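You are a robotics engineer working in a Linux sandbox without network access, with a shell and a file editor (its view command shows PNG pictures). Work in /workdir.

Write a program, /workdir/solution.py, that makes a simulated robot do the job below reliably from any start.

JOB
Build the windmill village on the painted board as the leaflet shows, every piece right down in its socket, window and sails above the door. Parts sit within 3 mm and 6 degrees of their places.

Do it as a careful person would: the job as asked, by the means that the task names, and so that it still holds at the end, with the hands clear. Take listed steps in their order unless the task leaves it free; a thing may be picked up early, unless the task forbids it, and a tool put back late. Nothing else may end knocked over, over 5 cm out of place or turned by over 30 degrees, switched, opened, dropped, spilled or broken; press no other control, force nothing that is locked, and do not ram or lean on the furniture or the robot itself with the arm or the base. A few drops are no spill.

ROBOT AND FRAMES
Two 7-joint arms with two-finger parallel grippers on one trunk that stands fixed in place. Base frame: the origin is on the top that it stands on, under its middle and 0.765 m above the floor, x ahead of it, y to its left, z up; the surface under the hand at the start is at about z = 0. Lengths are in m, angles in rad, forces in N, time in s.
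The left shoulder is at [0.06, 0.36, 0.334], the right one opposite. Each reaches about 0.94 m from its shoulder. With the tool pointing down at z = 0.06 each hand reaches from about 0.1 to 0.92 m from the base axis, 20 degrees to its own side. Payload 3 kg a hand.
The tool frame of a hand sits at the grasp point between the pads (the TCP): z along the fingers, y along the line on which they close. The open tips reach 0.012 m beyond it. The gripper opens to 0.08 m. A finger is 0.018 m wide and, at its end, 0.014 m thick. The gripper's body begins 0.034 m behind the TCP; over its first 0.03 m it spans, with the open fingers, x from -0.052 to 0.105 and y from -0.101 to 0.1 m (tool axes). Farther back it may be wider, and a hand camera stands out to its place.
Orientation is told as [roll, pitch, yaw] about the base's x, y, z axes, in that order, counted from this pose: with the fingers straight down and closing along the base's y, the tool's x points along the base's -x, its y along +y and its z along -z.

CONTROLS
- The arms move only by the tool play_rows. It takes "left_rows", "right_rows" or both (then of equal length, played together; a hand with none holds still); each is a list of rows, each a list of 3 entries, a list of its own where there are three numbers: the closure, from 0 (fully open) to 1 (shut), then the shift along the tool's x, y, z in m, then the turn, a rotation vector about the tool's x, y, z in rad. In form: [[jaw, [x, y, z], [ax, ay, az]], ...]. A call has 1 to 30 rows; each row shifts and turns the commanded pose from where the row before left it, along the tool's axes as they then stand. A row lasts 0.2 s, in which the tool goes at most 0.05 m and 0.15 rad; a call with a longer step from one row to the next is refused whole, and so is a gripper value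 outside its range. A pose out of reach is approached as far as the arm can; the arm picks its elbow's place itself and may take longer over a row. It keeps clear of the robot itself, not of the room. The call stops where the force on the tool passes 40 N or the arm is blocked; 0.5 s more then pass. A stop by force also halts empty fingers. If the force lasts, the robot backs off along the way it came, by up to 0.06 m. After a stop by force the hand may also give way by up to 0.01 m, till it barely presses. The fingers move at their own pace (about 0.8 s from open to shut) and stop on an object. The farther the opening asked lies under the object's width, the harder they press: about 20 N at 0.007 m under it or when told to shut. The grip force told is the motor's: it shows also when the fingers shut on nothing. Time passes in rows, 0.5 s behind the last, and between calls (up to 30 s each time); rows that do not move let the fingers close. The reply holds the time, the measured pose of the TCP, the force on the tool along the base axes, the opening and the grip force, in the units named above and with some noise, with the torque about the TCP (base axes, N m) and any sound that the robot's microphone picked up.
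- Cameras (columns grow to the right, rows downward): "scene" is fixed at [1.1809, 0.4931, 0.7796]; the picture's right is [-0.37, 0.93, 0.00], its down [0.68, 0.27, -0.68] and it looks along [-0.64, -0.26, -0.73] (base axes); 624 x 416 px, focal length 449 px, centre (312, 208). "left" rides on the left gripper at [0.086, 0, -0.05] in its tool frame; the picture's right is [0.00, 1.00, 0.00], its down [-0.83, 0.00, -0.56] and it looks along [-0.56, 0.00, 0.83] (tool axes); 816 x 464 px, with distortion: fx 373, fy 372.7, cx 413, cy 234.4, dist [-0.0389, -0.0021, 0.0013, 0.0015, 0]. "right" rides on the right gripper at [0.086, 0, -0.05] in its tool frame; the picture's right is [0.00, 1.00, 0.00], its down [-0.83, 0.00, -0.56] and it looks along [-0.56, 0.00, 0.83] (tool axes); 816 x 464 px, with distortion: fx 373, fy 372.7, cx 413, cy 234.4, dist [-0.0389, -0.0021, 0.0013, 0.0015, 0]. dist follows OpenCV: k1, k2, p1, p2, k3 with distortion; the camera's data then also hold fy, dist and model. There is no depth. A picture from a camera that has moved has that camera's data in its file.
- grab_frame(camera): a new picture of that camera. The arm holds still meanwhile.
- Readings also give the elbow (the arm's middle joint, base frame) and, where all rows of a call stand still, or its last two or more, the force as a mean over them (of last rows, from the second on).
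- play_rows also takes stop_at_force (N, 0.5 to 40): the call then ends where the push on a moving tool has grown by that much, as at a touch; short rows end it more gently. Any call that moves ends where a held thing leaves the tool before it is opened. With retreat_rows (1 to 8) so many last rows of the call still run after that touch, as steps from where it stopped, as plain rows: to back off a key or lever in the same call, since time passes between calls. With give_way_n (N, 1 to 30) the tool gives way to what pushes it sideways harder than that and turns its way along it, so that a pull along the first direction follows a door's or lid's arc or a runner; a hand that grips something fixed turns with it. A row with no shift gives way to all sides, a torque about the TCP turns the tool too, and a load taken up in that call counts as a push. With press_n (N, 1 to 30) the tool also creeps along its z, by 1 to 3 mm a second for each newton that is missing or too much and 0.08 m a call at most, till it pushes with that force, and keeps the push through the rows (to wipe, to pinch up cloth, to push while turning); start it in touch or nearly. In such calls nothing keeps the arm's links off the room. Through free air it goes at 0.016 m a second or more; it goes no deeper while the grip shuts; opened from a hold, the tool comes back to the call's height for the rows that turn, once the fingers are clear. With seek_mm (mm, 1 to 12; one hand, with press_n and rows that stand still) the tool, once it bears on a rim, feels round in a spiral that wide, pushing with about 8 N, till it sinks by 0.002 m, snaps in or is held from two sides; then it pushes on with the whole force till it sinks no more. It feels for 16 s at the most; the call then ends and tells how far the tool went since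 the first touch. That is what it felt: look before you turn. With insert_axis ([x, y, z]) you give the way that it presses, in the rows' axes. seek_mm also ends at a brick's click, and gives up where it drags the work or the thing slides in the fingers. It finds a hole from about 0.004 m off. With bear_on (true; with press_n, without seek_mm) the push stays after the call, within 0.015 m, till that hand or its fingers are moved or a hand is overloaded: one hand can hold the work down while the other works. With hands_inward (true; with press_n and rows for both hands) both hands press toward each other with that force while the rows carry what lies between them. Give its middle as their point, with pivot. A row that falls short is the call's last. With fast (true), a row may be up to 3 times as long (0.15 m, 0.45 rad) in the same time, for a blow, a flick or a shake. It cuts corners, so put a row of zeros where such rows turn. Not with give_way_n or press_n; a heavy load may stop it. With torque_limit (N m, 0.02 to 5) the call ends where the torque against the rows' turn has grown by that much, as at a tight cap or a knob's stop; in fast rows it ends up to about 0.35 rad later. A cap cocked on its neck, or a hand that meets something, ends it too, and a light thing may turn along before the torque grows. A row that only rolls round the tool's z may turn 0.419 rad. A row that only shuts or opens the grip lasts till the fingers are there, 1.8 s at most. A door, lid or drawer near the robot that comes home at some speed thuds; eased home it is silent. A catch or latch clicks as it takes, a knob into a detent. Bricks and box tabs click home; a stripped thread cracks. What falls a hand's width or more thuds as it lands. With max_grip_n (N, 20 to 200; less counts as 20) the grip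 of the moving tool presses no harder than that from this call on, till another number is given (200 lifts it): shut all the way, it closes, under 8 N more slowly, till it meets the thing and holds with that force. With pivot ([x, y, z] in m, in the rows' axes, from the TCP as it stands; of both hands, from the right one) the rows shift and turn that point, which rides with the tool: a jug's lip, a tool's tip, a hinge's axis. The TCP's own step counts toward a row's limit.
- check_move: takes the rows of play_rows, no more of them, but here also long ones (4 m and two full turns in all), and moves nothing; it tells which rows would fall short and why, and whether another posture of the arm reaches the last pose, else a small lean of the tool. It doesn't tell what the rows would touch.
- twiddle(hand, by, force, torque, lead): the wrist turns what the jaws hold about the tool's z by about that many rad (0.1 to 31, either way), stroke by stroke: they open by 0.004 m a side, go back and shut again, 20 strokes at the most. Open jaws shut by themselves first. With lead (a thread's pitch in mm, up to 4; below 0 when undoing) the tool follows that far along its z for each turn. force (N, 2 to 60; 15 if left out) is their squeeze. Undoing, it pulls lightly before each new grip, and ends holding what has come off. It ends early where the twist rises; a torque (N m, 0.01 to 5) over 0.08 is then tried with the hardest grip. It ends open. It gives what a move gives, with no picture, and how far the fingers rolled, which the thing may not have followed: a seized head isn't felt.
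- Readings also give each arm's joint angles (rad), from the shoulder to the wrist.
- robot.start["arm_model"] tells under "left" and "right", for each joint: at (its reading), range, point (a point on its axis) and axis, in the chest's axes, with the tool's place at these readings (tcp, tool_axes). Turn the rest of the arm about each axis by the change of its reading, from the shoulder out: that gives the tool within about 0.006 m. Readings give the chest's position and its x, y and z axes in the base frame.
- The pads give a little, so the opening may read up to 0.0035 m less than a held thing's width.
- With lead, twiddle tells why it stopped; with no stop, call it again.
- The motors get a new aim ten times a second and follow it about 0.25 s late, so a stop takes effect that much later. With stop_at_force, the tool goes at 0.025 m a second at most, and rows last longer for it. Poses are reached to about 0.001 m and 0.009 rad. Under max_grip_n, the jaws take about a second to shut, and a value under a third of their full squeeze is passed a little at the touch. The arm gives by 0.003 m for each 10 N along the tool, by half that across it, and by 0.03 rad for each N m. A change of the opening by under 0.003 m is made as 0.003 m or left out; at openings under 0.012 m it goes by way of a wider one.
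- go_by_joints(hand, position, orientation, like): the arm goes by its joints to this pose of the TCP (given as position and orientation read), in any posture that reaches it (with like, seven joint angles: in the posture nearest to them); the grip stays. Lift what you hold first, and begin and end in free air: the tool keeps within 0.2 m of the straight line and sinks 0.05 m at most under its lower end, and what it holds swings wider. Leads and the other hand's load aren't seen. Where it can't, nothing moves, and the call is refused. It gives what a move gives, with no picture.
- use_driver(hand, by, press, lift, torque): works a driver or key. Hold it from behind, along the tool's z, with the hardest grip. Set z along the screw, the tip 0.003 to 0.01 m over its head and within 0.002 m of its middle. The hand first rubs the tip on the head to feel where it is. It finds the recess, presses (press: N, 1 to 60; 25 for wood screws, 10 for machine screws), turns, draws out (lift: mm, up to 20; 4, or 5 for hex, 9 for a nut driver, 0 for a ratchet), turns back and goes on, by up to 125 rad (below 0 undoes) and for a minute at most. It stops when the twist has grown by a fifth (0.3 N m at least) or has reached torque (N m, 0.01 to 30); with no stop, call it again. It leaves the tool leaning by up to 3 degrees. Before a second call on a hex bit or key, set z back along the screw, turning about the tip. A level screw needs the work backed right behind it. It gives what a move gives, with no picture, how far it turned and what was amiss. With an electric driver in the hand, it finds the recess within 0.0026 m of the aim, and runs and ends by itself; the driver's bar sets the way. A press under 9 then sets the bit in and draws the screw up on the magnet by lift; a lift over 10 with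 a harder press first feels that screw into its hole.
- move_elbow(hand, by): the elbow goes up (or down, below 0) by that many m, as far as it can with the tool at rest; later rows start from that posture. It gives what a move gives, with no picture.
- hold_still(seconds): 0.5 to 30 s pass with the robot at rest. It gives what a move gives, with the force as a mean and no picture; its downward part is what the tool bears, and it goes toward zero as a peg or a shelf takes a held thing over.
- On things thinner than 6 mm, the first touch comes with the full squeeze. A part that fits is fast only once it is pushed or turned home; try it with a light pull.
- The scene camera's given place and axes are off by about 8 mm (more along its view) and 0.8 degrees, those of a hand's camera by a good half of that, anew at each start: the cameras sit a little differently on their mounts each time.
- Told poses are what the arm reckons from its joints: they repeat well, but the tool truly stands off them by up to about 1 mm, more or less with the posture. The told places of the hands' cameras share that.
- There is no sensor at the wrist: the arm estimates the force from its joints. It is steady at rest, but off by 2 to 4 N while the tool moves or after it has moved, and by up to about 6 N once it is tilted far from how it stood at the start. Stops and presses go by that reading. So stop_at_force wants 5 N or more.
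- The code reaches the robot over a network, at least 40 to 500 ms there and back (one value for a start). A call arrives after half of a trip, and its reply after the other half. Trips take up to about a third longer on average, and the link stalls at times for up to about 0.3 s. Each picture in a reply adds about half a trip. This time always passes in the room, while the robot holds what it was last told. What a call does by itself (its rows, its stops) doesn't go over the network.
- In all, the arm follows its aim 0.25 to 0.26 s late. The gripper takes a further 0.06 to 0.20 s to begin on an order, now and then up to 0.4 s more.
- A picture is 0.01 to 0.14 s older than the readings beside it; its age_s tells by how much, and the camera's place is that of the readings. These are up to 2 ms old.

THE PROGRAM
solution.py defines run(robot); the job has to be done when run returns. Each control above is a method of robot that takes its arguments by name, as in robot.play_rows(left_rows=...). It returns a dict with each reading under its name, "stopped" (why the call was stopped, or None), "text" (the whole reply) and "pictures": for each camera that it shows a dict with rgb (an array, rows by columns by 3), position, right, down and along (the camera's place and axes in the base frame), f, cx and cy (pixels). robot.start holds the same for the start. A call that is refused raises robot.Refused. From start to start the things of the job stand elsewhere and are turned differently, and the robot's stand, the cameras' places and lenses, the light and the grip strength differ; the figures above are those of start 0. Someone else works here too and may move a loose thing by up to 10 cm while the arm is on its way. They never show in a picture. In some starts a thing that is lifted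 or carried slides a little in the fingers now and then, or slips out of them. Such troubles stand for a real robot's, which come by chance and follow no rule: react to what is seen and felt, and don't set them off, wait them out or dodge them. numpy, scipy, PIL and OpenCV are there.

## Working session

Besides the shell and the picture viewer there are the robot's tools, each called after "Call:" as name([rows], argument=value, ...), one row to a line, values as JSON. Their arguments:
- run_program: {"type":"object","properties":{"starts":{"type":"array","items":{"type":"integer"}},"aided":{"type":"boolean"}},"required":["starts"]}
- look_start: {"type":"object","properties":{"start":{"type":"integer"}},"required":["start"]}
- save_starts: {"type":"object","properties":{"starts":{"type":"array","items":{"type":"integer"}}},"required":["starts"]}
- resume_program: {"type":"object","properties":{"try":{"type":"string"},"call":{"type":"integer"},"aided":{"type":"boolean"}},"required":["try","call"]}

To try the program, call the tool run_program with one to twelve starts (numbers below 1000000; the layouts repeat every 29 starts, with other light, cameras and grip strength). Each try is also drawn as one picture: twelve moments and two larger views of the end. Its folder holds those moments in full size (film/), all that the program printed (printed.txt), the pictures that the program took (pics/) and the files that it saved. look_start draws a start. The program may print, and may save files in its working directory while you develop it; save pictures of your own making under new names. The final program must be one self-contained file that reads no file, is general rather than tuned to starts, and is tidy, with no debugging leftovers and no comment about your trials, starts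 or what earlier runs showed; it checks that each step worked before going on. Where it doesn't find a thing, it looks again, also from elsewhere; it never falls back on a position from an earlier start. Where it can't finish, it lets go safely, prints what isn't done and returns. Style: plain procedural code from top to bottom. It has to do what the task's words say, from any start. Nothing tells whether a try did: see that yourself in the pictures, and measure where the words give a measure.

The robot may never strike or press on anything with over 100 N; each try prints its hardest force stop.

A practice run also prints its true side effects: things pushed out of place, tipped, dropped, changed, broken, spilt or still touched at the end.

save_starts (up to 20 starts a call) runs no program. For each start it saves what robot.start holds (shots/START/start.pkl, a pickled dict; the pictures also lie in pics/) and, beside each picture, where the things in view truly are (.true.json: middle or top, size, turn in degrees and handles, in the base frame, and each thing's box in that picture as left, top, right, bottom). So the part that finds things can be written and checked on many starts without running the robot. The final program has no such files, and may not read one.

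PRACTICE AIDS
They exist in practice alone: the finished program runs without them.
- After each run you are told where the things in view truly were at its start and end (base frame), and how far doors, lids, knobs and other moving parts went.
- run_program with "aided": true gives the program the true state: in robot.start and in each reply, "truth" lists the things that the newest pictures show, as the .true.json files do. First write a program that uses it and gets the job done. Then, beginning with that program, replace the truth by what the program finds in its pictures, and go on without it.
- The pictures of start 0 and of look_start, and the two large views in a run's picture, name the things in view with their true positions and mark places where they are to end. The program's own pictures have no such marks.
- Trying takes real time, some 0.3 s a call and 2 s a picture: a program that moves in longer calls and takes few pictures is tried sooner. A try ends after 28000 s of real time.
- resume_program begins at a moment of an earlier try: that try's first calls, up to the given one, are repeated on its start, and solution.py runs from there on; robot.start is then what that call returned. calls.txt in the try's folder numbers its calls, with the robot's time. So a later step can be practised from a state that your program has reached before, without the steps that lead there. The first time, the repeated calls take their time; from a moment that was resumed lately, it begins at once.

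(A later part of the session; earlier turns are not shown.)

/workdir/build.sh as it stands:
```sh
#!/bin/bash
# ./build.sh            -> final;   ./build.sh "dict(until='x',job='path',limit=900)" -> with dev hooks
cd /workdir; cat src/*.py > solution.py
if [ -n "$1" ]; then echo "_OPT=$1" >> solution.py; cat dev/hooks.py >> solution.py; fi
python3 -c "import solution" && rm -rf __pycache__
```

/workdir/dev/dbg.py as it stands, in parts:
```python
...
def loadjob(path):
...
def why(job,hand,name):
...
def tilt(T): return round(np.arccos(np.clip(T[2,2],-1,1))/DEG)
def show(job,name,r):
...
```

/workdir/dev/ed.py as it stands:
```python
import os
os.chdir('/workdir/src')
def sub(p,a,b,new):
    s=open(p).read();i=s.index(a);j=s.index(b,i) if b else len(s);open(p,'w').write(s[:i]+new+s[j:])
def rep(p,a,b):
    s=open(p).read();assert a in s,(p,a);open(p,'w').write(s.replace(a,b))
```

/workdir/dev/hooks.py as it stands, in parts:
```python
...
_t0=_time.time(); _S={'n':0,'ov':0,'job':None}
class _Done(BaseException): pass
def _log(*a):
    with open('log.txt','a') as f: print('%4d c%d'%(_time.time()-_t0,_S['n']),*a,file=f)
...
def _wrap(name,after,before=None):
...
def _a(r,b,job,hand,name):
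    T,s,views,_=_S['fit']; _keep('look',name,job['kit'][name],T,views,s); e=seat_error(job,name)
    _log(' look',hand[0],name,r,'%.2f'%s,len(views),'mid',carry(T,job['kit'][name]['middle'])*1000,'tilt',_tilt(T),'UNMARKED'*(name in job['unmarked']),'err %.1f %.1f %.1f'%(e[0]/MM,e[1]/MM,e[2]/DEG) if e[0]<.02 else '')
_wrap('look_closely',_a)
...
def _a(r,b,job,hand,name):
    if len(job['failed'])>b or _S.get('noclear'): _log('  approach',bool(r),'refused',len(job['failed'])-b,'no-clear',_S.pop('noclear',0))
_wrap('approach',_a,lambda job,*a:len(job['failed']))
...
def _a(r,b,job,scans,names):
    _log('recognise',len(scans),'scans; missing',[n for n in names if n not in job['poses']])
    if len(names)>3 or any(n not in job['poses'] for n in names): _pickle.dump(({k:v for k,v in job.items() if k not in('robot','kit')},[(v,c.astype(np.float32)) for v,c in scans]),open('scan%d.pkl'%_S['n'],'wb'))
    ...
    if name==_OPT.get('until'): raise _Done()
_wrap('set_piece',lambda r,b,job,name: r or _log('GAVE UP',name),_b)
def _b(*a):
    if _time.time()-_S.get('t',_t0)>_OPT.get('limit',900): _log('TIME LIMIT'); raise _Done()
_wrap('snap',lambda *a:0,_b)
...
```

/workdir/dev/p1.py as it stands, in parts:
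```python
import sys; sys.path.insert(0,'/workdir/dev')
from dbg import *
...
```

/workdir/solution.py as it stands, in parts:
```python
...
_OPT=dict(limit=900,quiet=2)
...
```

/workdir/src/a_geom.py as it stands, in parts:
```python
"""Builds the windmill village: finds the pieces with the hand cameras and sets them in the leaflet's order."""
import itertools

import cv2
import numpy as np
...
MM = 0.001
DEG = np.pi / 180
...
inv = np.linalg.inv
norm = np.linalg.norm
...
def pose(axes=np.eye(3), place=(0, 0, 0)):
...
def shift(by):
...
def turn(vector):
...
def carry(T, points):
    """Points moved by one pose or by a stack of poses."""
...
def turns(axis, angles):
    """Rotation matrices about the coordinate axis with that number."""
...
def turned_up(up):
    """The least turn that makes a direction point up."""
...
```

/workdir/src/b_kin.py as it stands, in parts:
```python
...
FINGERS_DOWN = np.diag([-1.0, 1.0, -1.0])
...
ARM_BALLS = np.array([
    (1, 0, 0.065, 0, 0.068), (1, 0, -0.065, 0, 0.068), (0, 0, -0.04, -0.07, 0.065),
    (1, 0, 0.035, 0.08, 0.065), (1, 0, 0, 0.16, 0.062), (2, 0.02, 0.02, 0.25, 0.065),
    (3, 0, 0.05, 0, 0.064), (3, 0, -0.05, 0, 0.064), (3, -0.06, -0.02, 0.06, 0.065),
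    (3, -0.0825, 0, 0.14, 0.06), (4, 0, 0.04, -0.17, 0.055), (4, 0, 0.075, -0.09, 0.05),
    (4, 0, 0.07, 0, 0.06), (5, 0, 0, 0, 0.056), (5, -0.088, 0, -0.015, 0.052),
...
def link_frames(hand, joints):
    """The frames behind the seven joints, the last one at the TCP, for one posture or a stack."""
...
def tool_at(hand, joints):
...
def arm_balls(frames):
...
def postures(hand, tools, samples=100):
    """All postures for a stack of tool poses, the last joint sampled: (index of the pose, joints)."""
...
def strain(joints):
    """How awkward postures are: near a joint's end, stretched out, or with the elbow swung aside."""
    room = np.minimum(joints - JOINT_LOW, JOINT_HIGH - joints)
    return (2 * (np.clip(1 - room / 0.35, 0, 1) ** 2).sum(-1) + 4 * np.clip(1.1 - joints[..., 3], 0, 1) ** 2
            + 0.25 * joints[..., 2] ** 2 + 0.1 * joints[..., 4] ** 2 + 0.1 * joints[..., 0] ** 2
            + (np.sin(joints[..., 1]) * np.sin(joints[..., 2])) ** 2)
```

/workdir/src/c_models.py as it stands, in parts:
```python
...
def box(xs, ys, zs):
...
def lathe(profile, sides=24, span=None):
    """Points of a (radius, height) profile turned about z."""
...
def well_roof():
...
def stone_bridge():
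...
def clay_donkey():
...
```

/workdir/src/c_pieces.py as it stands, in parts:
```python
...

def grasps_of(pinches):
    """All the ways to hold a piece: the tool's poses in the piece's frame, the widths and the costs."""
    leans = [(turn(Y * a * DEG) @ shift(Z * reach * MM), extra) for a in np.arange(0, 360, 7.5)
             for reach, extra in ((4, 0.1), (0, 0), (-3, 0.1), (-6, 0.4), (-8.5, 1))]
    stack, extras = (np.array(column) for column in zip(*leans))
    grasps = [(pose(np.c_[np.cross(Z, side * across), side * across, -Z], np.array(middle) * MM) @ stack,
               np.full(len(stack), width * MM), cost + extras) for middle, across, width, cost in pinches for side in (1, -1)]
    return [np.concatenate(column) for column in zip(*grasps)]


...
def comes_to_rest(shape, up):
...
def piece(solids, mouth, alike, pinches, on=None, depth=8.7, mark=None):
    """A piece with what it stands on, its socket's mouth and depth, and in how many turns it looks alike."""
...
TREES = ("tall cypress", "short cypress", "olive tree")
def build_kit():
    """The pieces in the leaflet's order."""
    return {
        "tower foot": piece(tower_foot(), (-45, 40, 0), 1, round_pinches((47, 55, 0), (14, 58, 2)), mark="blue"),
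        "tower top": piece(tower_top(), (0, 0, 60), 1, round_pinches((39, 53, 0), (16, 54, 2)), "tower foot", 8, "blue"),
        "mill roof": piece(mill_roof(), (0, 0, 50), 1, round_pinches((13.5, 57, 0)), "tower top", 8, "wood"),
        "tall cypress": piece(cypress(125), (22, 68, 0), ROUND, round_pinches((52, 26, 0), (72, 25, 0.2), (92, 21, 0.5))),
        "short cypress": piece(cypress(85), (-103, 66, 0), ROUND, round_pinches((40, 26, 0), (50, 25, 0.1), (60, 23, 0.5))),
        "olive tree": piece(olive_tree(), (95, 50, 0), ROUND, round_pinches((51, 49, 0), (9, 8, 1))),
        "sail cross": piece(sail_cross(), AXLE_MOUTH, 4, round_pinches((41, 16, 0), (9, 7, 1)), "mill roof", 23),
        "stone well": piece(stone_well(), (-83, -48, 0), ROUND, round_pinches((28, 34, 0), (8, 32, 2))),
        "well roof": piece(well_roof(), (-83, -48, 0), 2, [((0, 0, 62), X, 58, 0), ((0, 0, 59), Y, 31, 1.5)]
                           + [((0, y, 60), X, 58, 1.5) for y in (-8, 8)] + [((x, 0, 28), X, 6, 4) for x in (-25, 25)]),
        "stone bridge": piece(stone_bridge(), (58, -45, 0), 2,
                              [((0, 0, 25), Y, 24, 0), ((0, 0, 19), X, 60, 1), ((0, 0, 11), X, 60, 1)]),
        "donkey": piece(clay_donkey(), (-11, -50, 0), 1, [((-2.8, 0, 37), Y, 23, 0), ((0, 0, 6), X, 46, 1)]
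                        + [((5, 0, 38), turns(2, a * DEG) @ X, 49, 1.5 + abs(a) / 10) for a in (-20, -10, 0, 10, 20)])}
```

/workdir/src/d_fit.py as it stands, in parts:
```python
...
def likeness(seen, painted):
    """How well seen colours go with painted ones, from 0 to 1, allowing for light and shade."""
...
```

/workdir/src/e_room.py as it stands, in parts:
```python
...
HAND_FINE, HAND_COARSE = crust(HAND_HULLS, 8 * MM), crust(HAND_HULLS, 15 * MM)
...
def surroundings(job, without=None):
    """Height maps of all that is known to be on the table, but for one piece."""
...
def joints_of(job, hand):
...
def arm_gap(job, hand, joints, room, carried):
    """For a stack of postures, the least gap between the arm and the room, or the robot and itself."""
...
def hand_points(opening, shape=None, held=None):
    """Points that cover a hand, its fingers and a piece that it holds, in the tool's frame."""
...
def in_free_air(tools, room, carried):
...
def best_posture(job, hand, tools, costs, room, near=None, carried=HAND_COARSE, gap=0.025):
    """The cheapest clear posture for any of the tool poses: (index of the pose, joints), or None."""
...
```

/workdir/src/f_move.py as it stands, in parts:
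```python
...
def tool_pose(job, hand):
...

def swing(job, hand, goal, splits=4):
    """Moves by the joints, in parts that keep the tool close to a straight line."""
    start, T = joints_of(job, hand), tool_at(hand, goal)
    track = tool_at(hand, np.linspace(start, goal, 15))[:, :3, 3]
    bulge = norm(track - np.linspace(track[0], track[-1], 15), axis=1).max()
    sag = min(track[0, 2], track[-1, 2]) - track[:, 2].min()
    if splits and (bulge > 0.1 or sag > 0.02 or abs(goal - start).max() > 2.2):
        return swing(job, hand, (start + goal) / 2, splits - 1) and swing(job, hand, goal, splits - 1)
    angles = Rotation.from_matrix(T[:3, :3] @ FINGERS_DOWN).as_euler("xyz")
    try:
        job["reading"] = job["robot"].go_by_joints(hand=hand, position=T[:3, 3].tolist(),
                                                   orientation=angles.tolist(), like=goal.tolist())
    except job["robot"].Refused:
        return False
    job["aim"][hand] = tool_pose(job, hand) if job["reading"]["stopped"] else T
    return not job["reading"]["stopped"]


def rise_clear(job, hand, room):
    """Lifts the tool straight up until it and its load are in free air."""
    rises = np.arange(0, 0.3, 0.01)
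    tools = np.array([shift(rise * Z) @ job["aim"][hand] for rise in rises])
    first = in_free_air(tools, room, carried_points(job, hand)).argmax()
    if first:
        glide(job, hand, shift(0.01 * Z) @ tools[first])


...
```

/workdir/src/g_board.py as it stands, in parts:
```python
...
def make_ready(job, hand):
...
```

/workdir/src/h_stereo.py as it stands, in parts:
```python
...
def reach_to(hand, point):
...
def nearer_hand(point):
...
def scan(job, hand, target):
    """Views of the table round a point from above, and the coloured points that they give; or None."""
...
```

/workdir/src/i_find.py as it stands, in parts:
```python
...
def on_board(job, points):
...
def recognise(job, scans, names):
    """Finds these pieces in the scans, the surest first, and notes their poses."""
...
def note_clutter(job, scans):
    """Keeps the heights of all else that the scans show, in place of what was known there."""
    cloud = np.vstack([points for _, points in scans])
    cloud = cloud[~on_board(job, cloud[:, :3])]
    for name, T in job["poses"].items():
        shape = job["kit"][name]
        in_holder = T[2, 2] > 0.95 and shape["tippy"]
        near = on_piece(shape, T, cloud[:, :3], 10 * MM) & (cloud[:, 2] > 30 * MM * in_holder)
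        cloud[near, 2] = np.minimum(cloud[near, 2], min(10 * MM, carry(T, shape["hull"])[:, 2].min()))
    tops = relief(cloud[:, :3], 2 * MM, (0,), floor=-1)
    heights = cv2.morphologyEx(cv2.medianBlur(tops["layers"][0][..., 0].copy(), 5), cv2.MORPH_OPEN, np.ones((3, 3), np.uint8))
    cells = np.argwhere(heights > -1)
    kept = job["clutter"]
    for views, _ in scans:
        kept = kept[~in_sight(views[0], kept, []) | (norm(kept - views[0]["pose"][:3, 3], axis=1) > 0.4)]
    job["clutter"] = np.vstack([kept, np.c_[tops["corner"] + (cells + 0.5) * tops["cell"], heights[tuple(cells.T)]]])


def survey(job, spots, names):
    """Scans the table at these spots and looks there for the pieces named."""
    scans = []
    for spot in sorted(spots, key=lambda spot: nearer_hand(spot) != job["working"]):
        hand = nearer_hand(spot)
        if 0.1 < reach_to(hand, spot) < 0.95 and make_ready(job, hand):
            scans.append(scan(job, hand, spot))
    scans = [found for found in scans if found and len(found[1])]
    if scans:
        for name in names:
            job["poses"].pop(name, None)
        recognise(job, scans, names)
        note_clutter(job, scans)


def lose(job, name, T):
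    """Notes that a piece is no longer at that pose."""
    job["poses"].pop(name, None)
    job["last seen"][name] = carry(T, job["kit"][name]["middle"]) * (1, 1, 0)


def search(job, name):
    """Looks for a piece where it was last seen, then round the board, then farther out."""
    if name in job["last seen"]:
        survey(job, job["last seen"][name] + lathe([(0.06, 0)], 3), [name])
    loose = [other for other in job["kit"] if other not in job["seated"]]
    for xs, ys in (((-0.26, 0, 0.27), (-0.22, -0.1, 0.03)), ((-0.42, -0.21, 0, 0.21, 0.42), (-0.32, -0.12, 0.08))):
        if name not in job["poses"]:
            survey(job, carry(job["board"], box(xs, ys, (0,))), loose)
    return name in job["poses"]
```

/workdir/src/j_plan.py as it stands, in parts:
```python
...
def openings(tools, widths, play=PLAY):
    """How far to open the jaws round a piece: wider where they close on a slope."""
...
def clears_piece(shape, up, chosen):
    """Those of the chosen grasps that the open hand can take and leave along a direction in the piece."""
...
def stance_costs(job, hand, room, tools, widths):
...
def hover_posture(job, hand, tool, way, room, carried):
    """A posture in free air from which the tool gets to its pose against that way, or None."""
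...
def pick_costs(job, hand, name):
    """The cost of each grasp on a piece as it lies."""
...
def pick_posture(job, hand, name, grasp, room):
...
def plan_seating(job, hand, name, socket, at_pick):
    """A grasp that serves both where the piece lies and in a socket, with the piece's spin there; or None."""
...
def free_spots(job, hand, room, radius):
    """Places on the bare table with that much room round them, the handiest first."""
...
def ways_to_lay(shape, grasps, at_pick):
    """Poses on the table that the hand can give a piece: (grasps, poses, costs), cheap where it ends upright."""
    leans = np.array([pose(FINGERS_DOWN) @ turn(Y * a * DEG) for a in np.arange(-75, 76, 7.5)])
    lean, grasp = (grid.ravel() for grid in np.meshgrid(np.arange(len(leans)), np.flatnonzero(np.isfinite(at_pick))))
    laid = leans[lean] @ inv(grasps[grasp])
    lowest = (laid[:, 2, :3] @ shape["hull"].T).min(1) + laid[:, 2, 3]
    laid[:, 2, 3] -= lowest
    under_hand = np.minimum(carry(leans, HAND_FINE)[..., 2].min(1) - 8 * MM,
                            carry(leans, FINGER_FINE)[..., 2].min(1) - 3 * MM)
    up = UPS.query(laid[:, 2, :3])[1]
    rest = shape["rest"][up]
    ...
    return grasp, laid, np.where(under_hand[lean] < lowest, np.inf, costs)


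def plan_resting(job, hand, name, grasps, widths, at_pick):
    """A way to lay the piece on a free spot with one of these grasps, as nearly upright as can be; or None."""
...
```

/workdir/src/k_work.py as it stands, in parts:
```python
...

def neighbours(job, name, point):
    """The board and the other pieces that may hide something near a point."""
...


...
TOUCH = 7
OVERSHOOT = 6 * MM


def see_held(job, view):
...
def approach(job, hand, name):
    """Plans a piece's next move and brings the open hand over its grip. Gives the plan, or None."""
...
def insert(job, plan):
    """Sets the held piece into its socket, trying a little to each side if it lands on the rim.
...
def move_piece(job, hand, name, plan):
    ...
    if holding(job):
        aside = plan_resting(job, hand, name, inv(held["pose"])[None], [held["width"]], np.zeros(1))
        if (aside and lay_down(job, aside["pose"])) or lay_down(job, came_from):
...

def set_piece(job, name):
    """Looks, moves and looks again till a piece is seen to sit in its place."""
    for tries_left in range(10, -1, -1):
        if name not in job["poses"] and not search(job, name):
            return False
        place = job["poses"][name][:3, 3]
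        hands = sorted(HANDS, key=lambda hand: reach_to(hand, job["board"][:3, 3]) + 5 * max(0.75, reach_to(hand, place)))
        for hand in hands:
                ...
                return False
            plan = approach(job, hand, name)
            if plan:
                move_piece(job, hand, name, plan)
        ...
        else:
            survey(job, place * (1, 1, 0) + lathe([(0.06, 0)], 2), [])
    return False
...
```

```bash
cd /workdir && python3 - <<'EOF'
import sys; sys.path.insert(0,'/workdir/dev')
from ed import *
sub('f_move.py','def swing(','def rise_clear','''def swing(job, hand, goal, splits=4):
    """Moves by the joints; in parts, where the tool would stray from a straight line or the robot finds no way."""
    start, T = joints_of(job, hand), tool_at(hand, goal)
    track = tool_at(hand, np.linspace(start, goal, 15))[:, :3, 3]
    bulge = norm(track - np.linspace(track[0], track[-1], 15), axis=1).max()
    sag = min(track[0, 2], track[-1, 2]) - track[:, 2].min()
    if not splits or (bulge < 0.1 and sag < 0.02 and abs(goal - start).max() < 2.2):
        angles = Rotation.from_matrix(T[:3, :3] @ FINGERS_DOWN).as_euler("xyz")
        with suppress(job["robot"].Refused):
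            job["reading"] = job["robot"].go_by_joints(hand=hand, position=T[:3, 3].tolist(),
                                                       orientation=angles.tolist(), like=goal.tolist())
            job["aim"][hand] = tool_pose(job, hand) if job["reading"]["stopped"] else T
            return not job["reading"]["stopped"]
    return splits > 0 and swing(job, hand, (start + goal) / 2, splits - 1) and swing(job, hand, goal, splits - 1)


''')
rep('a_geom.py','import itertools\n','import itertools\nfrom contextlib import suppress\n')
sub('c_pieces.py','    grasps = [(pose(np.c_','    return [np.concatenate(column)','''    grasps = [(shift(np.array(middle) * MM) @ inv(turned_up(side * across)) @ turn(X * 90 * DEG) @ stack,
               np.full(len(stack), width * MM), cost + extras)
              for middle, across, width, cost in pinches for side in (1, -1)]
''')
sub('c_pieces.py','        "well roof": piece(',None,'''        "well roof": piece(well_roof(), (-83, -48, 0), 2,
                           [((0, 0, 62), X, 58, 0), ((0, 0, 59), Y, 31, 1.5), ((0, 0, 57), Z, 29, 3)]
                           + [((0, y, 60), X, 58, 1.5) for y in (-8, 8)] + [((x, 0, 28), X, 6, 4) for x in (-25, 25)]),
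        "stone bridge": piece(stone_bridge(), (58, -45, 0), 2,
                              [((0, 0, 25), Y, 24, 0), ((0, 0, 25), Z, 12, 3)] + [((0, 0, z), X, 60, 1) for z in (11, 19)]),
        "donkey": piece(clay_donkey(), (-11, -50, 0), 1,
                        [((-2.8, 0, 37), Y, 23, 0), ((0, 0, 6), X, 46, 1), ((-2.8, 0, 22.5), Z, 45, 3)]
                        + [((5, 0, 38), turns(2, a * DEG) @ X, 49, 1.5 + abs(a) / 10) for a in (-20, -10, 0, 10, 20)])}


''')
rep('i_find.py','''    cloud = cloud[~on_board(job, cloud[:, :3])]
    for name, T''','''    cloud = cloud[~on_board(job, cloud[:, :3])]
    bare = cloud[cloud[:, 2] < 3 * MM, 3:]
    if len(bare):
        cloud[(likeness(cloud[:, 3:], np.median(bare, axis=0)) > 0.45) & (cloud[:, 2] < 25 * MM), 2] = 0
    for name, T''')
sub('i_find.py','def survey(',None,'''def lose(job, name, T):
    """Notes that a piece may no longer be at that pose."""
    job["poses"].pop(name, None)
    job["last seen"][name] = carry(T, job["kit"][name]["middle"]) * (1, 1, 0)


def survey(job, spots):
    """Scans the table at these spots and finds anew what lies loose there."""
    scans = []
    for spot in sorted(spots, key=lambda spot: nearer_hand(spot) != job["working"]):
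        hand = nearer_hand(spot)
        if 0.1 < reach_to(hand, spot) < 0.95 and make_ready(job, hand):
            scans.append(scan(job, hand, spot))
    scans = [found for found in scans if found and len(found[1])]
    if scans:
        for name, T in list(job["poses"].items()):
            if name not in job["seated"] and norm(spots[:, :2] - T[:2, 3], axis=1).min() < 0.13:
                lose(job, name, T)
        recognise(job, scans, [name for name in job["kit"] if name not in job["poses"]])
        note_clutter(job, scans)


def survey_round(job, place):
    survey(job, place * (1, 1, 0) + lathe([(0.06, 0)], 3))


def search(job, name):
    """Looks for a piece where it was last seen, then round the board, then farther out."""
    if name in job["last seen"]:
        survey_round(job, job["last seen"][name])
    for xs, ys in (((-0.26, 0, 0.27), (-0.22, -0.1, 0.03)), ((-0.42, -0.21, 0, 0.21, 0.42), (-0.32, -0.12, 0.08))):
        if name not in job["poses"]:
            survey(job, carry(job["board"], box(xs, ys, (0,))))
    return name in job["poses"]


''')
rep('k_work.py','survey(job, place * (1, 1, 0) + lathe([(0.06, 0)], 2), [])','survey_round(job, place)')
sub('j_plan.py','def plan_resting(',None,'''def resting_plans(job, hand, name, grasps, widths, at_pick):
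    """Yields ways to lay the piece on a free spot with one of these grasps, the most nearly upright first."""
    shape, joints = job["kit"][name], None
    room, whole = surroundings(job, name), surroundings(job)
    spots = free_spots(job, hand, room, shape["radius"] + 5 * MM)
    if not spots or not np.isfinite(at_pick).any():
        return
    grasp, laid, costs = ways_to_lay(shape, grasps, at_pick)
    places = np.array([shift(spot) @ turn(Z * a * DEG) for spot in spots for a in range(0, 360, 30)])
    for _ in range(150):
        k = costs.argmin()
        if np.isinf(costs[k]):
            break
        costs[k] = np.inf
        if not job["held"]:
            if not len(clears_piece(shape, laid[k, 2, :3], grasp[k:k + 1])):
                continue
            joints = pick_posture(job, hand, name, grasp[k], whole)
            if joints is None:
                costs[grasp == grasp[k]] = np.inf
                continue
        poses, held = places @ laid[k], grasps[grasp[k]]
        there = stance_costs(job, hand, room, poses @ held, np.full(len(poses), widths[grasp[k]]))
        there += np.arange(len(poses)) // 12 * 0.2 + job["chance"].random(len(poses))
        load = hand_points(widths[grasp[k]], shape, inv(held))
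        for n in np.argsort(there)[:20]:
            if np.isfinite(there[n]) and hover_posture(job, hand, poses[n] @ held, Z, room, load) is not None:
                yield {"grasp": grasp[k], "joints": joints, "socket": None, "pose": poses[n]}


def plan_to_socket(job, hand, name, at_pick):
    """A plan that takes a piece to its seat, or a lying tree to a free hole where it can be gripped anew; or None."""
    spare = [tree for tree in TREES if name in TREES and tree != name and tree not in job["seated"]]
    for socket in [name] + spare * int(job["poses"][name][2, 2] < 0.9):
        plan = plan_seating(job, hand, name, socket, at_pick)
        if plan:
            return plan
    return None


def leads_on(job, name, T):
    """Whether a piece that is laid down at this pose could be taken to a socket from there."""
    shape, hand = job["kit"][name], nearer_hand(job["board"][:3, 3])
    middle = carry(T, shape["middle"])
    T = shift(middle) @ turned_up(T[:3, :3] @ comes_to_rest(shape, T[2, :3])) @ shift(-middle) @ T
    later = dict(job, poses={**job["poses"], name: shift(-Z * carry(T, shape["hull"])[:, 2].min()) @ T})
    return plan_to_socket(later, hand, name, pick_costs(later, hand, name)) is not None


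def plan_move(job, hand, name):
    """The next move for a piece: into a socket, else to where it can be gripped anew; or None."""
    shape, at_pick = job["kit"][name], pick_costs(job, hand, name)
    plan = None if name in job["unmarked"] else plan_to_socket(job, hand, name, at_pick)
    if plan:
        return plan
    for resting in itertools.islice(resting_plans(job, hand, name, shape["grasps"], shape["widths"], at_pick), 40):
        if leads_on(job, name, resting["pose"]):
            return resting
        plan = plan or resting
    return plan


''')
rep('j_plan.py','''    laid[:, 2, 3] -= lowest
''','''    laid[:, :3, 3] -= np.c_[carry(laid, shape["middle"][None])[:, 0, :2], lowest]
''')
rep('k_work.py','aside = plan_resting(job, hand, name, inv(held["pose"])[None], [held["width"]], np.zeros(1))','aside = next(resting_plans(job, hand, name, inv(held["pose"])[None], [held["width"]], np.zeros(1)), None)')
EOF
head -14 src/a_geom.py; cat > dev/t1.py <<'EOF'
import sys; sys.path.insert(0,'/workdir/dev')
import dbg
from dbg import *
lo=dbg.leads_on
def l2(job,name,T):
    t=time.time();r=lo(job,name,T);print((carry(T,job['kit'][name]['middle'])[:2]*100).round(),r,round(time.time()-t,1),end='; ');return r
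dbg.leads_on=l2
for f,hand,name in (('019_start30/noplan669','left','well roof'),('019_start36/job795','right','short cypress')):
    job=loadjob(f+'.pkl'); t=time.time(); show(job,name,plan_move(job,hand,name)); print(time.time()-t)
EOF
python3 dev/t1.py
```

```text
"""Builds the windmill village: finds the pieces with the hand cameras and sets them in the leaflet's order."""
import itertools
from contextlib import suppress

import cv2
import numpy as np
from scipy.optimize import least_squares
from scipy.spatial import ConvexHull, cKDTree
from scipy.spatial.transform import Rotation

MM = 0.001
DEG = np.pi / 180
HANDS = ("left", "right")
X, Y, Z = np.eye(3)
well roof NO PLAN
0.7357399463653564
[ 50. -33.] False 0.8; [ 73. -25.] False 0.8; [ 50. -33.] False 0.7; [ 73. -25.] False 0.9; [ 73. -25.] True 0.6; short cypress -> rest [ 755.89 -210.8 ] t98 w 26 at [ 5.6  -1.5  38.45] tilts 10 8
5.125874042510986
```

```bash
cd /workdir && cat > dev/t1.py <<'EOF'
import sys; sys.path.insert(0,'/workdir/dev')
from dbg import *
job=loadjob('019_start30/noplan669.pkl'); name='well roof';hand='left'
why(job,hand,name)
sh=job['kit'][name];T=job['poses'][name]
ap=pick_costs(job,hand,name);whole=surroundings(job)
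for g in np.flatnonzero(np.isfinite(ap)&(sh['widths']>.01))[::3]:
    tool=T@sh['grasps'][g]; i,J=postures(hand,tool[None])
    print(g,tool[:3,3]*1000,180-tilt(tool),len(J),round(arm_gap(job,hand,J,whole,HAND_COARSE).max()*1000),pick_posture(job,hand,name,g,whole) is not None)
EOF
python3 dev/t1.py
```

```text
w 0.006 clear 261 finger best 10.9 146 closed 169 hand 119 crowd 55 stance 14
w 0.029 clear 123 finger best 4.4 12 closed 24 hand 87 crowd 12 stance 0
w 0.058 clear 500 finger best 14.6 222 closed 256 hand 253 crowd 127 stance 0
spots [[0.55, 0.4], [0.59, 0.4], [0.51, 0.38], [0.57, 0.36], [0.61, 0.36], [0.51, 0.42], [0.49, 0.34], [0.53, 0.34]]
```

```bash
cd /workdir && python3 - <<'EOF'
import sys; sys.path.insert(0,'/workdir/dev')
from ed import *
rep('c_pieces.py','def grasps_of(','''def flat_pinches(*pinches):
    """These pinches, and as a last resort the same with the jaws 15 degrees askew to each side."""
    askew = [(middle, carry(inv(turned_up(across)), way), width, cost + 6)
             for middle, across, width, cost in pinches for way in lathe([(np.sin(15 * DEG), np.cos(15 * DEG))], 4)]
    return list(pinches) + askew


def grasps_of(''')
sub('c_pieces.py','        "well roof": piece(',None,'''        "well roof": piece(well_roof(), (-83, -48, 0), 2,
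                           flat_pinches(((0, 0, 59), Y, 31, 1.5), ((0, -8, 60), X, 58, 1.5), ((0, 8, 60), X, 58, 1.5))
                           + [((0, 0, 62), X, 58, 0), ((-25, 0, 28), X, 6, 4), ((25, 0, 28), X, 6, 4)]),
        "stone bridge": piece(stone_bridge(), (58, -45, 0), 2,
                              flat_pinches(((0, 0, 25), Y, 24, 0)) + [((0, 0, z), X, 60, 1) for z in (11, 19)]),
        "donkey": piece(clay_donkey(), (-11, -50, 0), 1, flat_pinches(((-2.8, 0, 37), Y, 23, 0)) + [((0, 0, 6), X, 46, 1)]
                        + [((5, 0, 38), turns(2, a * DEG) @ X, 49, 1.5 + abs(a) / 10) for a in (-20, -10, 0, 10, 20)])}


''')
EOF
python3 dev/t1.py; cat > dev/t2.py <<'EOF'
import sys; sys.path.insert(0,'/workdir/dev')
from dbg import *
job=loadjob(sys.argv[1]+'.pkl'); name=sys.argv[3]; t=time.time(); show(job,name,plan_move(job,sys.argv[2],name)); print(time.time()-t)
EOF
python3 dev/t2.py 019_start30/noplan669 left 'well roof'
```

```text
w 0.006 clear 261 finger best 10.9 146 closed 169 hand 119 crowd 55 stance 14
w 0.058 clear 1642 finger best 15.3 517 closed 680 hand 783 crowd 300 stance 26
spots [[0.55, 0.4], [0.59, 0.4], [0.51, 0.38], [0.57, 0.36], [0.61, 0.36], [0.51, 0.42], [0.49, 0.34], [0.53, 0.34]]
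6453 [883.53 218.99  36.25] 36 27 -15 False
6457 [885.19 220.26  34.03] 29 23 43 False
6461 [886.37 221.09  31.4 ] 21 17 55 False
6464 [883.8  219.4   39.32] 21 16 47 False
6503 [884.56 219.9   36.99] 21 19 50 False
6507 [885.19 220.26  34.03] 29 21 1 False
6511 [886.37 221.09  31.4 ] 36 24 -9 False
6514 [882.34 218.11  38.27] 36 27 -12 False
6949 [884.69 222.55  39.6 ] 15 10 89 True
well roof -> rest [574.35 378.19] t83 w 58 at [ 0.39 10.6  58.55] tilts 21 38
1.6224896907806396
```

```bash
cd /workdir && cat > dev/t1.py <<'EOF'
import sys; sys.path.insert(0,'/workdir/dev')
from dbg import *
job=loadjob('019_start30/noplan669.pkl'); name='well roof';hand='left'
sh=job['kit'][name];T=job['poses'][name]
ap=pick_costs(job,hand,name);room=surroundings(job)
tree=cKDTree(job['hanging'])
for g in (6457,6461,6503,6949,2568):
    tool=T@sh['grasps'][g]; there=best_posture(job,hand,tool[None],[0],room,gap=.012)
    ds=np.arange(0.03, 0.26, 0.01)
    backed = np.array([shift(Z*d) @ tool for d in ds])
    free = in_free_air(shift(-5 * MM * Z) @ backed, room, hand_points(openings(tool,sh['widths'][g])))
    B=backed[free][0]; i,J=postures(hand,B[None]); 
    if not len(J): print(g,ds[free][0],'no IK'); continue
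    gp=arm_gap(job,hand,J,room,HAND_COARSE);q=J[gp.argmax()]
    b=arm_balls(link_frames(hand,q)); true=(tree.query(b)[0]-ARM_BALLS[:,4])
    print(g,ds[free][0],len(J),round(gp.max()*1000),'3d gap',round(true.min()*1000),true.argmin(),q,there[1])
EOF
python3 dev/t1.py; python3 tab.py | grep -A1 "well roof" | cut -c1-1200
```

```text
== well roof {(0.058, 0.03, 0.071)} {'tilt', 'box', 'yaw', 'name', 'foot_top_z', 'size', 'centre'}
0 849 201 28 y -55 t 94 | 1 871 200 27 y 145 t 100 | 2 864 433 23 y -4 t 90 | 3 879 269 39 y -69 t 152 | 4 834 187 27 y 13 t 87 | 5 641 359 36 y -112 t 0 | 6 616 373 36 y -167 t 0 | 7 668 -416 39 y 90 t 152 | 8 654 342 36 y -157 t 0 | 9 796 208 26 y 30 t 96 | 11 731 265 23 y 92 t 90 | 12 850 285 23 y -128 t 90 | 13 771 221 46 y -177 t 0 | 14 796 209 27 y 118 t 98 | 15 784 249 29 y 101 t 103 | 16 732 348 23 y 66 t 90 | 17 656 405 36 y 91 t 0 | 18 787 282 23 y 97 t 90 | 19 810 227 26 y 163 t 97 | 20 625 -379 46 y 90 t 0 | 21 768 435 22 y 111 t 77 | 22 789 427 21 y 156 t 77 | 23 664 447 36 y 150 t 0 | 24 797 189 28 y 9 t 89 | 25 761 223 46 y 178 t 0 | 26 653 353 36 y 146 t 0 | 27 663 438 36 y 44 t 0 | 28 773 406 23 y 173 t 90 | 29 849 202 28 y -55 t 94 | 30 871 200 27 y 145 t 100 | 31 864 433 23 y -4 t 90 | 39 783 263 39 y 155 t 152 | Traceback (most recent call last):
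  File "/workdir/dev/t1.py", line 12, in <module>
    B=backed[free][0]; i,J=postures(hand,B[None]);
      ~~~~~~~~~~~~^^^
IndexError: index 0 is out of bounds for axis 0 with size 0
```

```bash
cd /workdir && python3 - <<'EOF'
import sys; sys.path.insert(0,'/workdir/dev')
from ed import *
rep('b_kin.py','''            + (np.sin(joints[..., 1]) * np.sin(joints[..., 2])) ** 2)''','''            + (np.sin(joints[..., 1]) * np.sin(joints[..., 2])) ** 2 + 3 * np.clip(0.3 - joints[..., 5], 0, 1))''')
rep('k_work.py','''            plan = approach(job, hand, name)
''','''            if tries_left == TRIES and norm(middle_of(job, name) - place) > 8 * MM:
                lose(job, name, job["poses"][name])
                break
            plan = approach(job, hand, name)
''')
rep('k_work.py','for tries_left in range(10, -1, -1):','for tries_left in range(TRIES, -1, -1):')
rep('k_work.py','''        place = job["poses"][name][:3, 3]
''','''        place = middle_of(job, name)
''')
rep('k_work.py','OVERSHOOT = 6 * MM\n','OVERSHOOT = 6 * MM\nTRIES = 12\n')
rep('k_work.py','def neighbours(','''def middle_of(job, name):
    return carry(job["poses"][name], job["kit"][name]["middle"])


def neighbours(''')
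p='/workdir/dev/hooks.py';s=open(p).read()
s=s.replace("""    if _time.time()-_S.get('t',_t0)>_OPT.get('limit',900): _log('TIME LIMIT'); raise _Done()""","""    if _time.time()-_S.get('t',_t0)>_OPT.get('limit',900)+400*(not a[0]['seated']) and not a[0]['held']: _log('TIME LIMIT'); raise _Skip()""")
s=s.replace("class _Done(BaseException): pass","class _Done(BaseException): pass\nclass _Skip(BaseException): pass")
s=s.replace("_wrap('set_piece',lambda r,b,job,name: r or _log('GAVE UP',name),_b)","""_wrap('set_piece',lambda *a:0,_b)
_sp=set_piece; _S['skipped']=[]
def set_piece(job,name):
    job['seated'][:]=[n for n in job['seated'] if n not in _S['skipped']]
    if name in _S['skipped']: return False
    try: r=(job['kit'][name]['on'] not in _S['skipped']) and _sp(job,name)
    except _Skip: r=False
    if not r:
        _log('GAVE UP',name)
        if name in job['seated']: return False
        _S['skipped'].append(name)
    return True""")
open(p,'w').write(s)
EOF
cat > dev/lg.py <<'EOF'
"""python3 dev/lg.py RUNPREFIX : one line per piece, details only where something was unusual"""
import sys,glob,re
for d in sorted(glob.glob('/workdir/runs/%s*'%sys.argv[1])):
    try: L=open(d+'/log.txt').read().split('\n')
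    except Exception: continue
    print('#',d.split('/')[-1],L[-2][:12]); blocks=[]
    for l in L:
        if ' == ' in l or not blocks: blocks.append([l])
        else: blocks[-1].append(l)
    seen=set()
    for b in blocks:
        name=b[0].split('== ')[-1]; second=name in seen; seen.add(name); ev=[]
        for l in b[1:]:
            c=re.search(r' c(\d+)',l); c=c.group(1) if c else ''
            if ' plan ' in l: ev.append(('rest' if ' rest ' in l else 'seat' if name in l else 'spare')+('R' if ' plan r ' in l and 'start' in d and 0 else ''))
            elif ' look ' in l and ' False ' in l: ev.append('NOLOOK@'+c)
            elif 'UNMARKED' in l: ev.append('UNMARKED@'+c)
            elif 'held False' in l: ev.append('heldF@'+c)
            elif 'recognise' in l: m=l.split('recognise ')[1].replace(' scans; missing ','').replace('[]',''); ev.append('scan'+m)
            elif 'board False' in l: ev.append('boardF')
            elif ' touch ' in l: ev.append('t')
            elif 'approach' in l: ev.append('app(%s)'%','.join(re.findall(r'\d+',l.split('approach')[1])))
            else:
                m=re.search(r'([A-Z]{3,}(?: [A-Z]{2,})*|Traceback|hook error|calibrate \w+ False)',l)
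                if m: ev.append(m.group(1)+'@'+c)
        out=[]
        for e in ev:
            if out and out[-1][0].split('@')[0]==e.split('@')[0]: out[-1][1]+=1
            else: out.append([e,1])
        s=' '.join(e+('*%d'%n if n>1 else '') for e,n in out)
        if s not in('seat t','seat','','scan9 seat t'): print('  ',b[0].split()[1] if ' == ' in b[0] else '',name+'(2)'*second+':',s[:400])
EOF
python3 dev/lg.py 019; ./build.sh "dict(limit=600,quiet=2)"
```

```text
# 019_start30 1975 c1175 e
   c455 olive tree: seat REFUSED@482*3 TRAVEL FAILED@483 INSERT FAILED@483 REFUSED@483*3 TRAVEL FAILED@483 LAY FAILED@483 t seat REFUSED@515*2 t
   c550 sail cross: seat heldF@569
   c662 well roof: PLAN@669 NOLOOK@704 PLAN@704 scan2 PLAN@745 NOLOOK@747 PLAN@747 scan2 PLAN@786 NOLOOK@788 PLAN@788 scan2 PLAN@827 NOLOOK@829 PLAN@829 scan2 PLAN@868 NOLOOK@870 PLAN@870 scan2 PLAN@909 NOLOOK@911 PLAN@911 scan2 PLAN@950 NOLOOK@952 PLAN@952 scan2 PLAN@991 NOLOOK@993 PLAN@993 scan2 PLAN@1032 NOLOOK@1034 PLAN@1034 scan2 PLAN@1073 NOLOOK@1075 PLAN@1075 scan2 GAVE UP@1114
# 019_start36 1330 c824 en
   c458 short cypress: PLAN@464*2 scan2 rest*7 LAY FAILED@719 rest LAY FAILED@751 rest GAVE UP@795
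```

Call:
run_program(starts=[59,65,46,51])

```text
start 59: the program ran to its end; ended at 3197 s after 2057 calls; force stops 0; side effects: none; picture: runs/020_start59/film.png
truly, at the start (base frame, m): painted village board middle [0.549, 0.183, 0.01], turned -180.0 degrees; mill tower foot middle [0.756, 0.405, 0.038], turned -146.0 degrees; mill tower top middle [0.864, 0.401, 0.033], turned 129.0 degrees; well roof middle [0.871, 0.2, 0.027], turned 145.0 degrees; mill roof middle [0.754, 0.305, 0.034], turned -121.0 degrees; sail cross middle [0.343, 0.304, 0.03], turned -89.0 degrees; tall cypress middle [0.35, 0.208, 0.071], turned 179.0 degrees; stone well middle [0.846, 0.281, 0.024], turned -60.0 degrees; stone bridge middle [0.244, 0.473, 0.02], turned -125.0 degrees; little olive tree middle [0.198, 0.182, 0.042], turned 178.0 degrees; clay donkey middle [0.186, 0.365, 0.037], turned -92.0 degrees; short cypress middle [0.67, 0.364, 0.013], turned 60.0 degrees; windmill leaflet middle [0.527, -0.073, 0.133], turned 172.0 degrees; flower bunch middle [0.926, -0.019, 0.254], turned 90.0 degrees; village piece tray middle [0.282, 0.319, 0.014], turned 179.0 degrees
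truly, at the end (base frame, m): painted village board middle [0.549, 0.183, 0.01], turned -180.0 degrees; mill tower foot middle [0.594, 0.148, 0.04], turned 179.0 degrees; mill tower top middle [0.594, 0.142, 0.087], turned -179.0 degrees; well roof middle [0.632, 0.231, 0.046], turned 0.0 degrees; mill roof middle [0.534, 0.413, 0.032], turned -146.0 degrees; sail cross middle [0.516, 0.44, 0.048], turned -153.0 degrees; tall cypress middle [0.526, 0.115, 0.073], turned 41.0 degrees; stone well middle [0.631, 0.231, 0.026], turned -179.0 degrees; stone bridge middle [0.492, 0.228, 0.026], turned 180.0 degrees; little olive tree middle [0.454, 0.133, 0.044], turned 111.0 degrees; clay donkey middle [0.557, 0.234, 0.039], turned -180.0 degrees; short cypress middle [0.652, 0.117, 0.053], turned -17.0 degrees
Not done: tower top, mill roof, sail cross

start 65: the program ran to its end; ended at 3016 s after 2004 calls; force stops 1, the hardest at 72 N; side effects: flower jug tipped; stock bunch tipped; stock bunch was pushed out of place; flower jug was pushed out of place; picture: runs/020_start65/film.png
truly, at the start (base frame, m): painted village board middle [0.592, -0.151, 0.01], turned 92.0 degrees; mill tower foot middle [0.706, -0.347, 0.038], turned 2.0 degrees; mill tower top middle [0.811, -0.417, 0.033], turned 106.0 degrees; well roof middle [0.668, -0.416, 0.039], turned 90.0 degrees; mill roof middle [0.862, -0.218, 0.026], turned -156.0 degrees; sail cross middle [0.718, 0.257, 0.022], turned 90.0 degrees; tall cypress middle [0.61, 0.05, 0.071], turned 90.0 degrees; stone well middle [0.707, -0.431, 0.024], turned -137.0 degrees; stone bridge middle [0.866, 0.166, 0.02], turned 151.0 degrees; little olive tree middle [0.533, 0.118, 0.034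], turned 52.0 degrees; clay donkey middle [0.657, 0.143, 0.037], turned 140.0 degrees; short cypress middle [0.773, -0.265, 0.012], turned 67.0 degrees; flower bunch middle [0.381, -0.526, 0.254], turned 0.0 degrees; windmill leaflet middle [0.351, -0.137, 0.133], turned 87.0 degrees; village piece tray middle [0.72, 0.12, 0.014], turned 90.0 degrees; flower jug middle [0.399, -0.546, 0.101], turned -50.0 degrees
truly, at the end (base frame, m): painted village board middle [0.592, -0.151, 0.01], turned 92.0 degrees; mill tower foot middle [0.558, -0.197, 0.04], turned 92.0 degrees; mill tower top middle [0.553, -0.197, 0.087], turned 92.0 degrees; well roof middle [0.303, 0.22, 0.01], turned 90.0 degrees; mill roof middle [0.557, -0.198, 0.13], turned 93.0 degrees; sail cross middle [0.588, -0.196, 0.133], turned -146.0 degrees; tall cypress middle [0.524, -0.131, 0.073], turned 67.0 degrees; stone well middle [0.642, -0.232, 0.026], turned -114.0 degrees; stone bridge middle [0.635, -0.091, 0.026], turned 92.0 degrees; little olive tree middle [0.382, 0.183, 0.016], turned -22.0 degrees; clay donkey middle [0.642, -0.157, 0.039], turned 92.0 degrees; teapot lid middle [0.215, -0.84, 0.146], turned 0.0 degrees; flower jug middle [0.241, -0.653, 0.055], turned -84.0 degrees
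Not done: olive tree, sail cross, well roof

start 46: the program ran to its end; ended at 2411 s after 1665 calls; force stops 1, the hardest at 40 N; side effects: none; picture: runs/020_start46/film.png
truly, at the start (base frame, m): painted village board middle [0.554, 0.181, 0.01], turned -180.0 degrees; mill tower foot middle [0.752, 0.396, 0.038], turned 153.0 degrees; mill tower top middle [0.854, 0.43, 0.033], turned 158.0 degrees; well roof middle [0.656, 0.405, 0.036], turned 91.0 degrees; mill roof middle [0.755, 0.269, 0.034], turned -120.0 degrees; sail cross middle [0.35, 0.332, 0.03], turned -178.0 degrees; tall cypress middle [0.366, 0.213, 0.07], turned -175.0 degrees; stone well middle [0.841, 0.324, 0.024], turned 137.0 degrees; stone bridge middle [0.219, 0.346, 0.023], turned -164.0 degrees; little olive tree middle [0.245, 0.208, 0.041], turned 106.0 degrees; clay donkey middle [0.418, 0.403, 0.019], turned 46.0 degrees; short cypress middle [0.844, 0.264, 0.02], turned 40.0 degrees; windmill leaflet middle [0.515, -0.065, 0.133], turned 177.0 degrees; flower bunch middle [0.926, -0.019, 0.254], turned 90.0 degrees; village piece tray middle [0.314, 0.328, 0.014], turned 174.0 degrees; flower jug middle [0.946, -0.001, 0.101], turned 40.0 degrees
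truly, at the end (base frame, m): painted village board middle [0.554, 0.181, 0.01], turned -180.0 degrees; mill tower foot middle [0.599, 0.145, 0.04], turned -180.0 degrees; mill tower top middle [0.599, 0.14, 0.087], turned -179.0 degrees; well roof middle [0.636, 0.229, 0.046], turned -179.0 degrees; mill roof middle [0.599, 0.143, 0.13], turned -177.0 degrees; sail cross middle [0.598, 0.174, 0.133], turned 75.0 degrees; tall cypress middle [0.532, 0.112, 0.073], turned 53.0 degrees; stone well middle [0.636, 0.229, 0.026], turned 85.0 degrees; stone bridge middle [0.219, 0.346, 0.023], turned -164.0 degrees; little olive tree middle [0.459, 0.129, 0.044], turned -66.0 degrees; clay donkey middle [0.555, 0.388, 0.029], turned -7.0 degrees; short cypress middle [0.657, 0.115, 0.053], turned -44.0 degrees
Not done: stone bridge, donkey

start 51: the program ran to its end; ended at 2513 s after 1852 calls; force stops 0; side effects: none; picture: runs/020_start51/film.png
truly, at the start (base frame, m): painted village board middle [0.549, 0.183, 0.01], turned -180.0 degrees; mill tower foot middle [0.634, 0.37, 0.03], turned -85.0 degrees; mill tower top middle [0.769, 0.309, 0.033], turned 124.0 degrees; well roof middle [0.789, 0.427, 0.021], turned 156.0 degrees; mill roof middle [0.519, 0.414, 0.026], turned -108.0 degrees; sail cross middle [0.28, 0.42, 0.03], turned -28.0 degrees; tall cypress middle [0.35, 0.208, 0.071], turned 179.0 degrees; stone well middle [0.859, 0.274, 0.024], turned 168.0 degrees; stone bridge middle [0.177, 0.299, 0.02], turned -180.0 degrees; little olive tree middle [0.276, 0.15, 0.034], turned 149.0 degrees; clay donkey middle [0.168, 0.415, 0.021], turned -85.0 degrees; short cypress middle [0.832, 0.367, 0.02], turned 88.0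 degrees; windmill leaflet middle [0.526, -0.04, 0.133], turned 177.0 degrees; flower bunch middle [0.926, -0.019, 0.254], turned 90.0 degrees; village piece tray middle [0.282, 0.319, 0.014], turned 179.0 degrees; flower jug middle [0.946, -0.001, 0.101], turned 40.0 degrees
truly, at the end (base frame, m): painted village board middle [0.549, 0.183, 0.01], turned 180.0 degrees; mill tower foot middle [0.595, 0.148, 0.04], turned -180.0 degrees; mill tower top middle [0.595, 0.142, 0.087], turned -180.0 degrees; well roof middle [0.632, 0.231, 0.046], turned 0.0 degrees; mill roof middle [0.595, 0.145, 0.13], turned -180.0 degrees; sail cross middle [0.594, 0.176, 0.133], turned 180.0 degrees; tall cypress middle [0.527, 0.115, 0.073], turned 42.0 degrees; stone well middle [0.632, 0.231, 0.026], turned 93.0 degrees; stone bridge middle [0.176, 0.299, 0.02], turned -180.0 degrees; little olive tree middle [0.454, 0.133, 0.044], turned 134.0 degrees; clay donkey middle [0.143, 0.426, 0.014], turned -91.0 degrees; short cypress middle [0.652, 0.117, 0.053], turned -43.0 degrees
Not done: stone bridge, donkey
```

```bash
cd /workdir
python3 dev/lg.py 020
```

```text
# 020_start46 2631 c1645 e
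   c32 tower foot: scan9 scan3['stone bridge'] seat t
   c429 short cypress: rest seat t
   c513 olive tree: rest LAY FAILED@538 seat t
   c603 sail cross: seat heldF@625
   c765 stone bridge: scan3 NOLOOK@823 scan3 NOLOOK@881 scan3 NOLOOK@936 scan3 NOLOOK@995 scan3['stone bridge'] TIME LIMIT@1147 GAVE UP@1147
   c1147 donkey: rest seat PICK FAILED@1199 NOLOOK@1209 scan3['stone bridge'] seat PICK FAILED@1276 NOLOOK@1287 scan3 seat STOP@1350 PICK FAILED@1352 NOLOOK@1362 scan3 seat PICK FAILED@1429 NOLOOK@1438 scan3 seat PICK FAILED@1505 NOLOOK@1515 scan3 rest TIME LIMIT@1570 GAVE UP@1570
# 020_start51 2655 c1489 e
   c274 mill roof: NOLOOK@284 scan3 seat t
   c439 short cypress: rest seat t
   c575 sail cross: seat heldF@597*2 INSERT FAILED@602 heldF@605 t seat
   c704 well roof: seat t seat t
   c796 stone bridge: rest REFUSED@804*15 TRAVEL FAILED@815 rest REFUSED@816*15 TRAVEL FAILED@828 rest REFUSED@833*13 TRAVEL FAILED@844 rest REFUSED@849*15 TRAVEL FAILED@853 rest REFUSED@854*13 TRAVEL FAILED@859 rest REFUSED@862*15 TRAVEL FAILED@875 app(6,72) NOLOOK@914 rest REFUSED@916*15 TRAVEL FAILED@927 rest REFUSED@930*14 TRAVEL FAILED@941 rest REFUSED@943*15 TRAVEL FAILED@955 rest REFUSED@958*14 TRAVEL FAILED@971
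   c1032 donkey: rest app(0,2) PICK FAILED@1053 NOLOOK@1063 scan2 PLAN@1099 NOLOOK@1107 PLAN@1107 scan2 PLAN@1147 NOLOOK@1155 PLAN@1155 scan2 PLAN@1195 NOLOOK@1203 PLAN@1203 scan2 PLAN@1243 NOLOOK@1250 PLAN@1250 scan2 PLAN@1290 NOLOOK@1297 PLAN@1297 scan2 PLAN@1337 NOLOOK@1344 PLAN@1344 scan2 PLAN@1384 NOLOOK@1392 PLAN@1392 TIME LIMIT@1412 GAVE UP@1412
# 020_start59 3325 c2031 e
   c34 tower foot: scan9 NOLOOK@205 scan3 seat t
   c505 olive tree: seat t*2
   c563 sail cross: seat heldF@581*2 INSERT FAILED@586 heldF@589 seat heldF@611 NOLOOK@650 scan3['sail cross'] scan9['sail cross'] TIME LIMIT@926 GAVE UP@926
   c972 well roof: rest PICK FAILED@991 rest PICK FAILED@1010 rest NOLOOK@1049 scan3['sail cross'] seat t
   c1164 stone bridge: seat REFUSED@1185*2 t
   c1210 donkey: rest seat PICK FAILED@1256 NOLOOK@1265 scan3['sail cross'] seat PICK FAILED@1333 NOLOOK@1343 scan3['sail cross'] seat PICK FAILED@1407 NOLOOK@1416 scan3['sail cross'] seat t
   c1531 tower top(2): GAVE UP@1538
   c1538 mill roof(2): seat heldF@1559*2 INSERT FAILED@1563 t NOLOOK@1579 scan3['mill roof'] scan9['mill roof'] scan14['mill roof'] GAVE UP@1976
# 020_start65 3365 c1980 e
   c34 tower foot: scan9 scan3 NOLOOK@293 scan3 seat t
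   c528 short cypress: PLAN@534*2 scan3['well roof'] rest seat t
   c707 olive tree: NOLOOK@718 scan3['well roof'] rest NOLOOK@820 scan3['well roof'] rest*3 TIME LIMIT@962 GAVE UP@962
   c962 sail cross: NOLOOK@975 scan3['well roof'] rest seat heldF@1071 seat NOLOOK@1191 scan3['sail cross', 'well roof'] TIME LIMIT@1351 GAVE UP@1351
   c1413 well roof: scan3['sail cross'] rest STOP@1468 LAY FAILED@1484 rest TRAVEL FAILED@1501 PLAN@1501 app(1,0) rest TRAVEL FAILED@1513 PLAN@1513 app(1,0) scan3['sail cross'] PLAN@1569*2 scan3['sail cross'] PLAN@1637*2 scan3['sail cross'] PLAN@1704*2 scan3['sail cross'] TIME LIMIT@1765 GAVE UP@1765
   c1831 donkey: rest seat t
```

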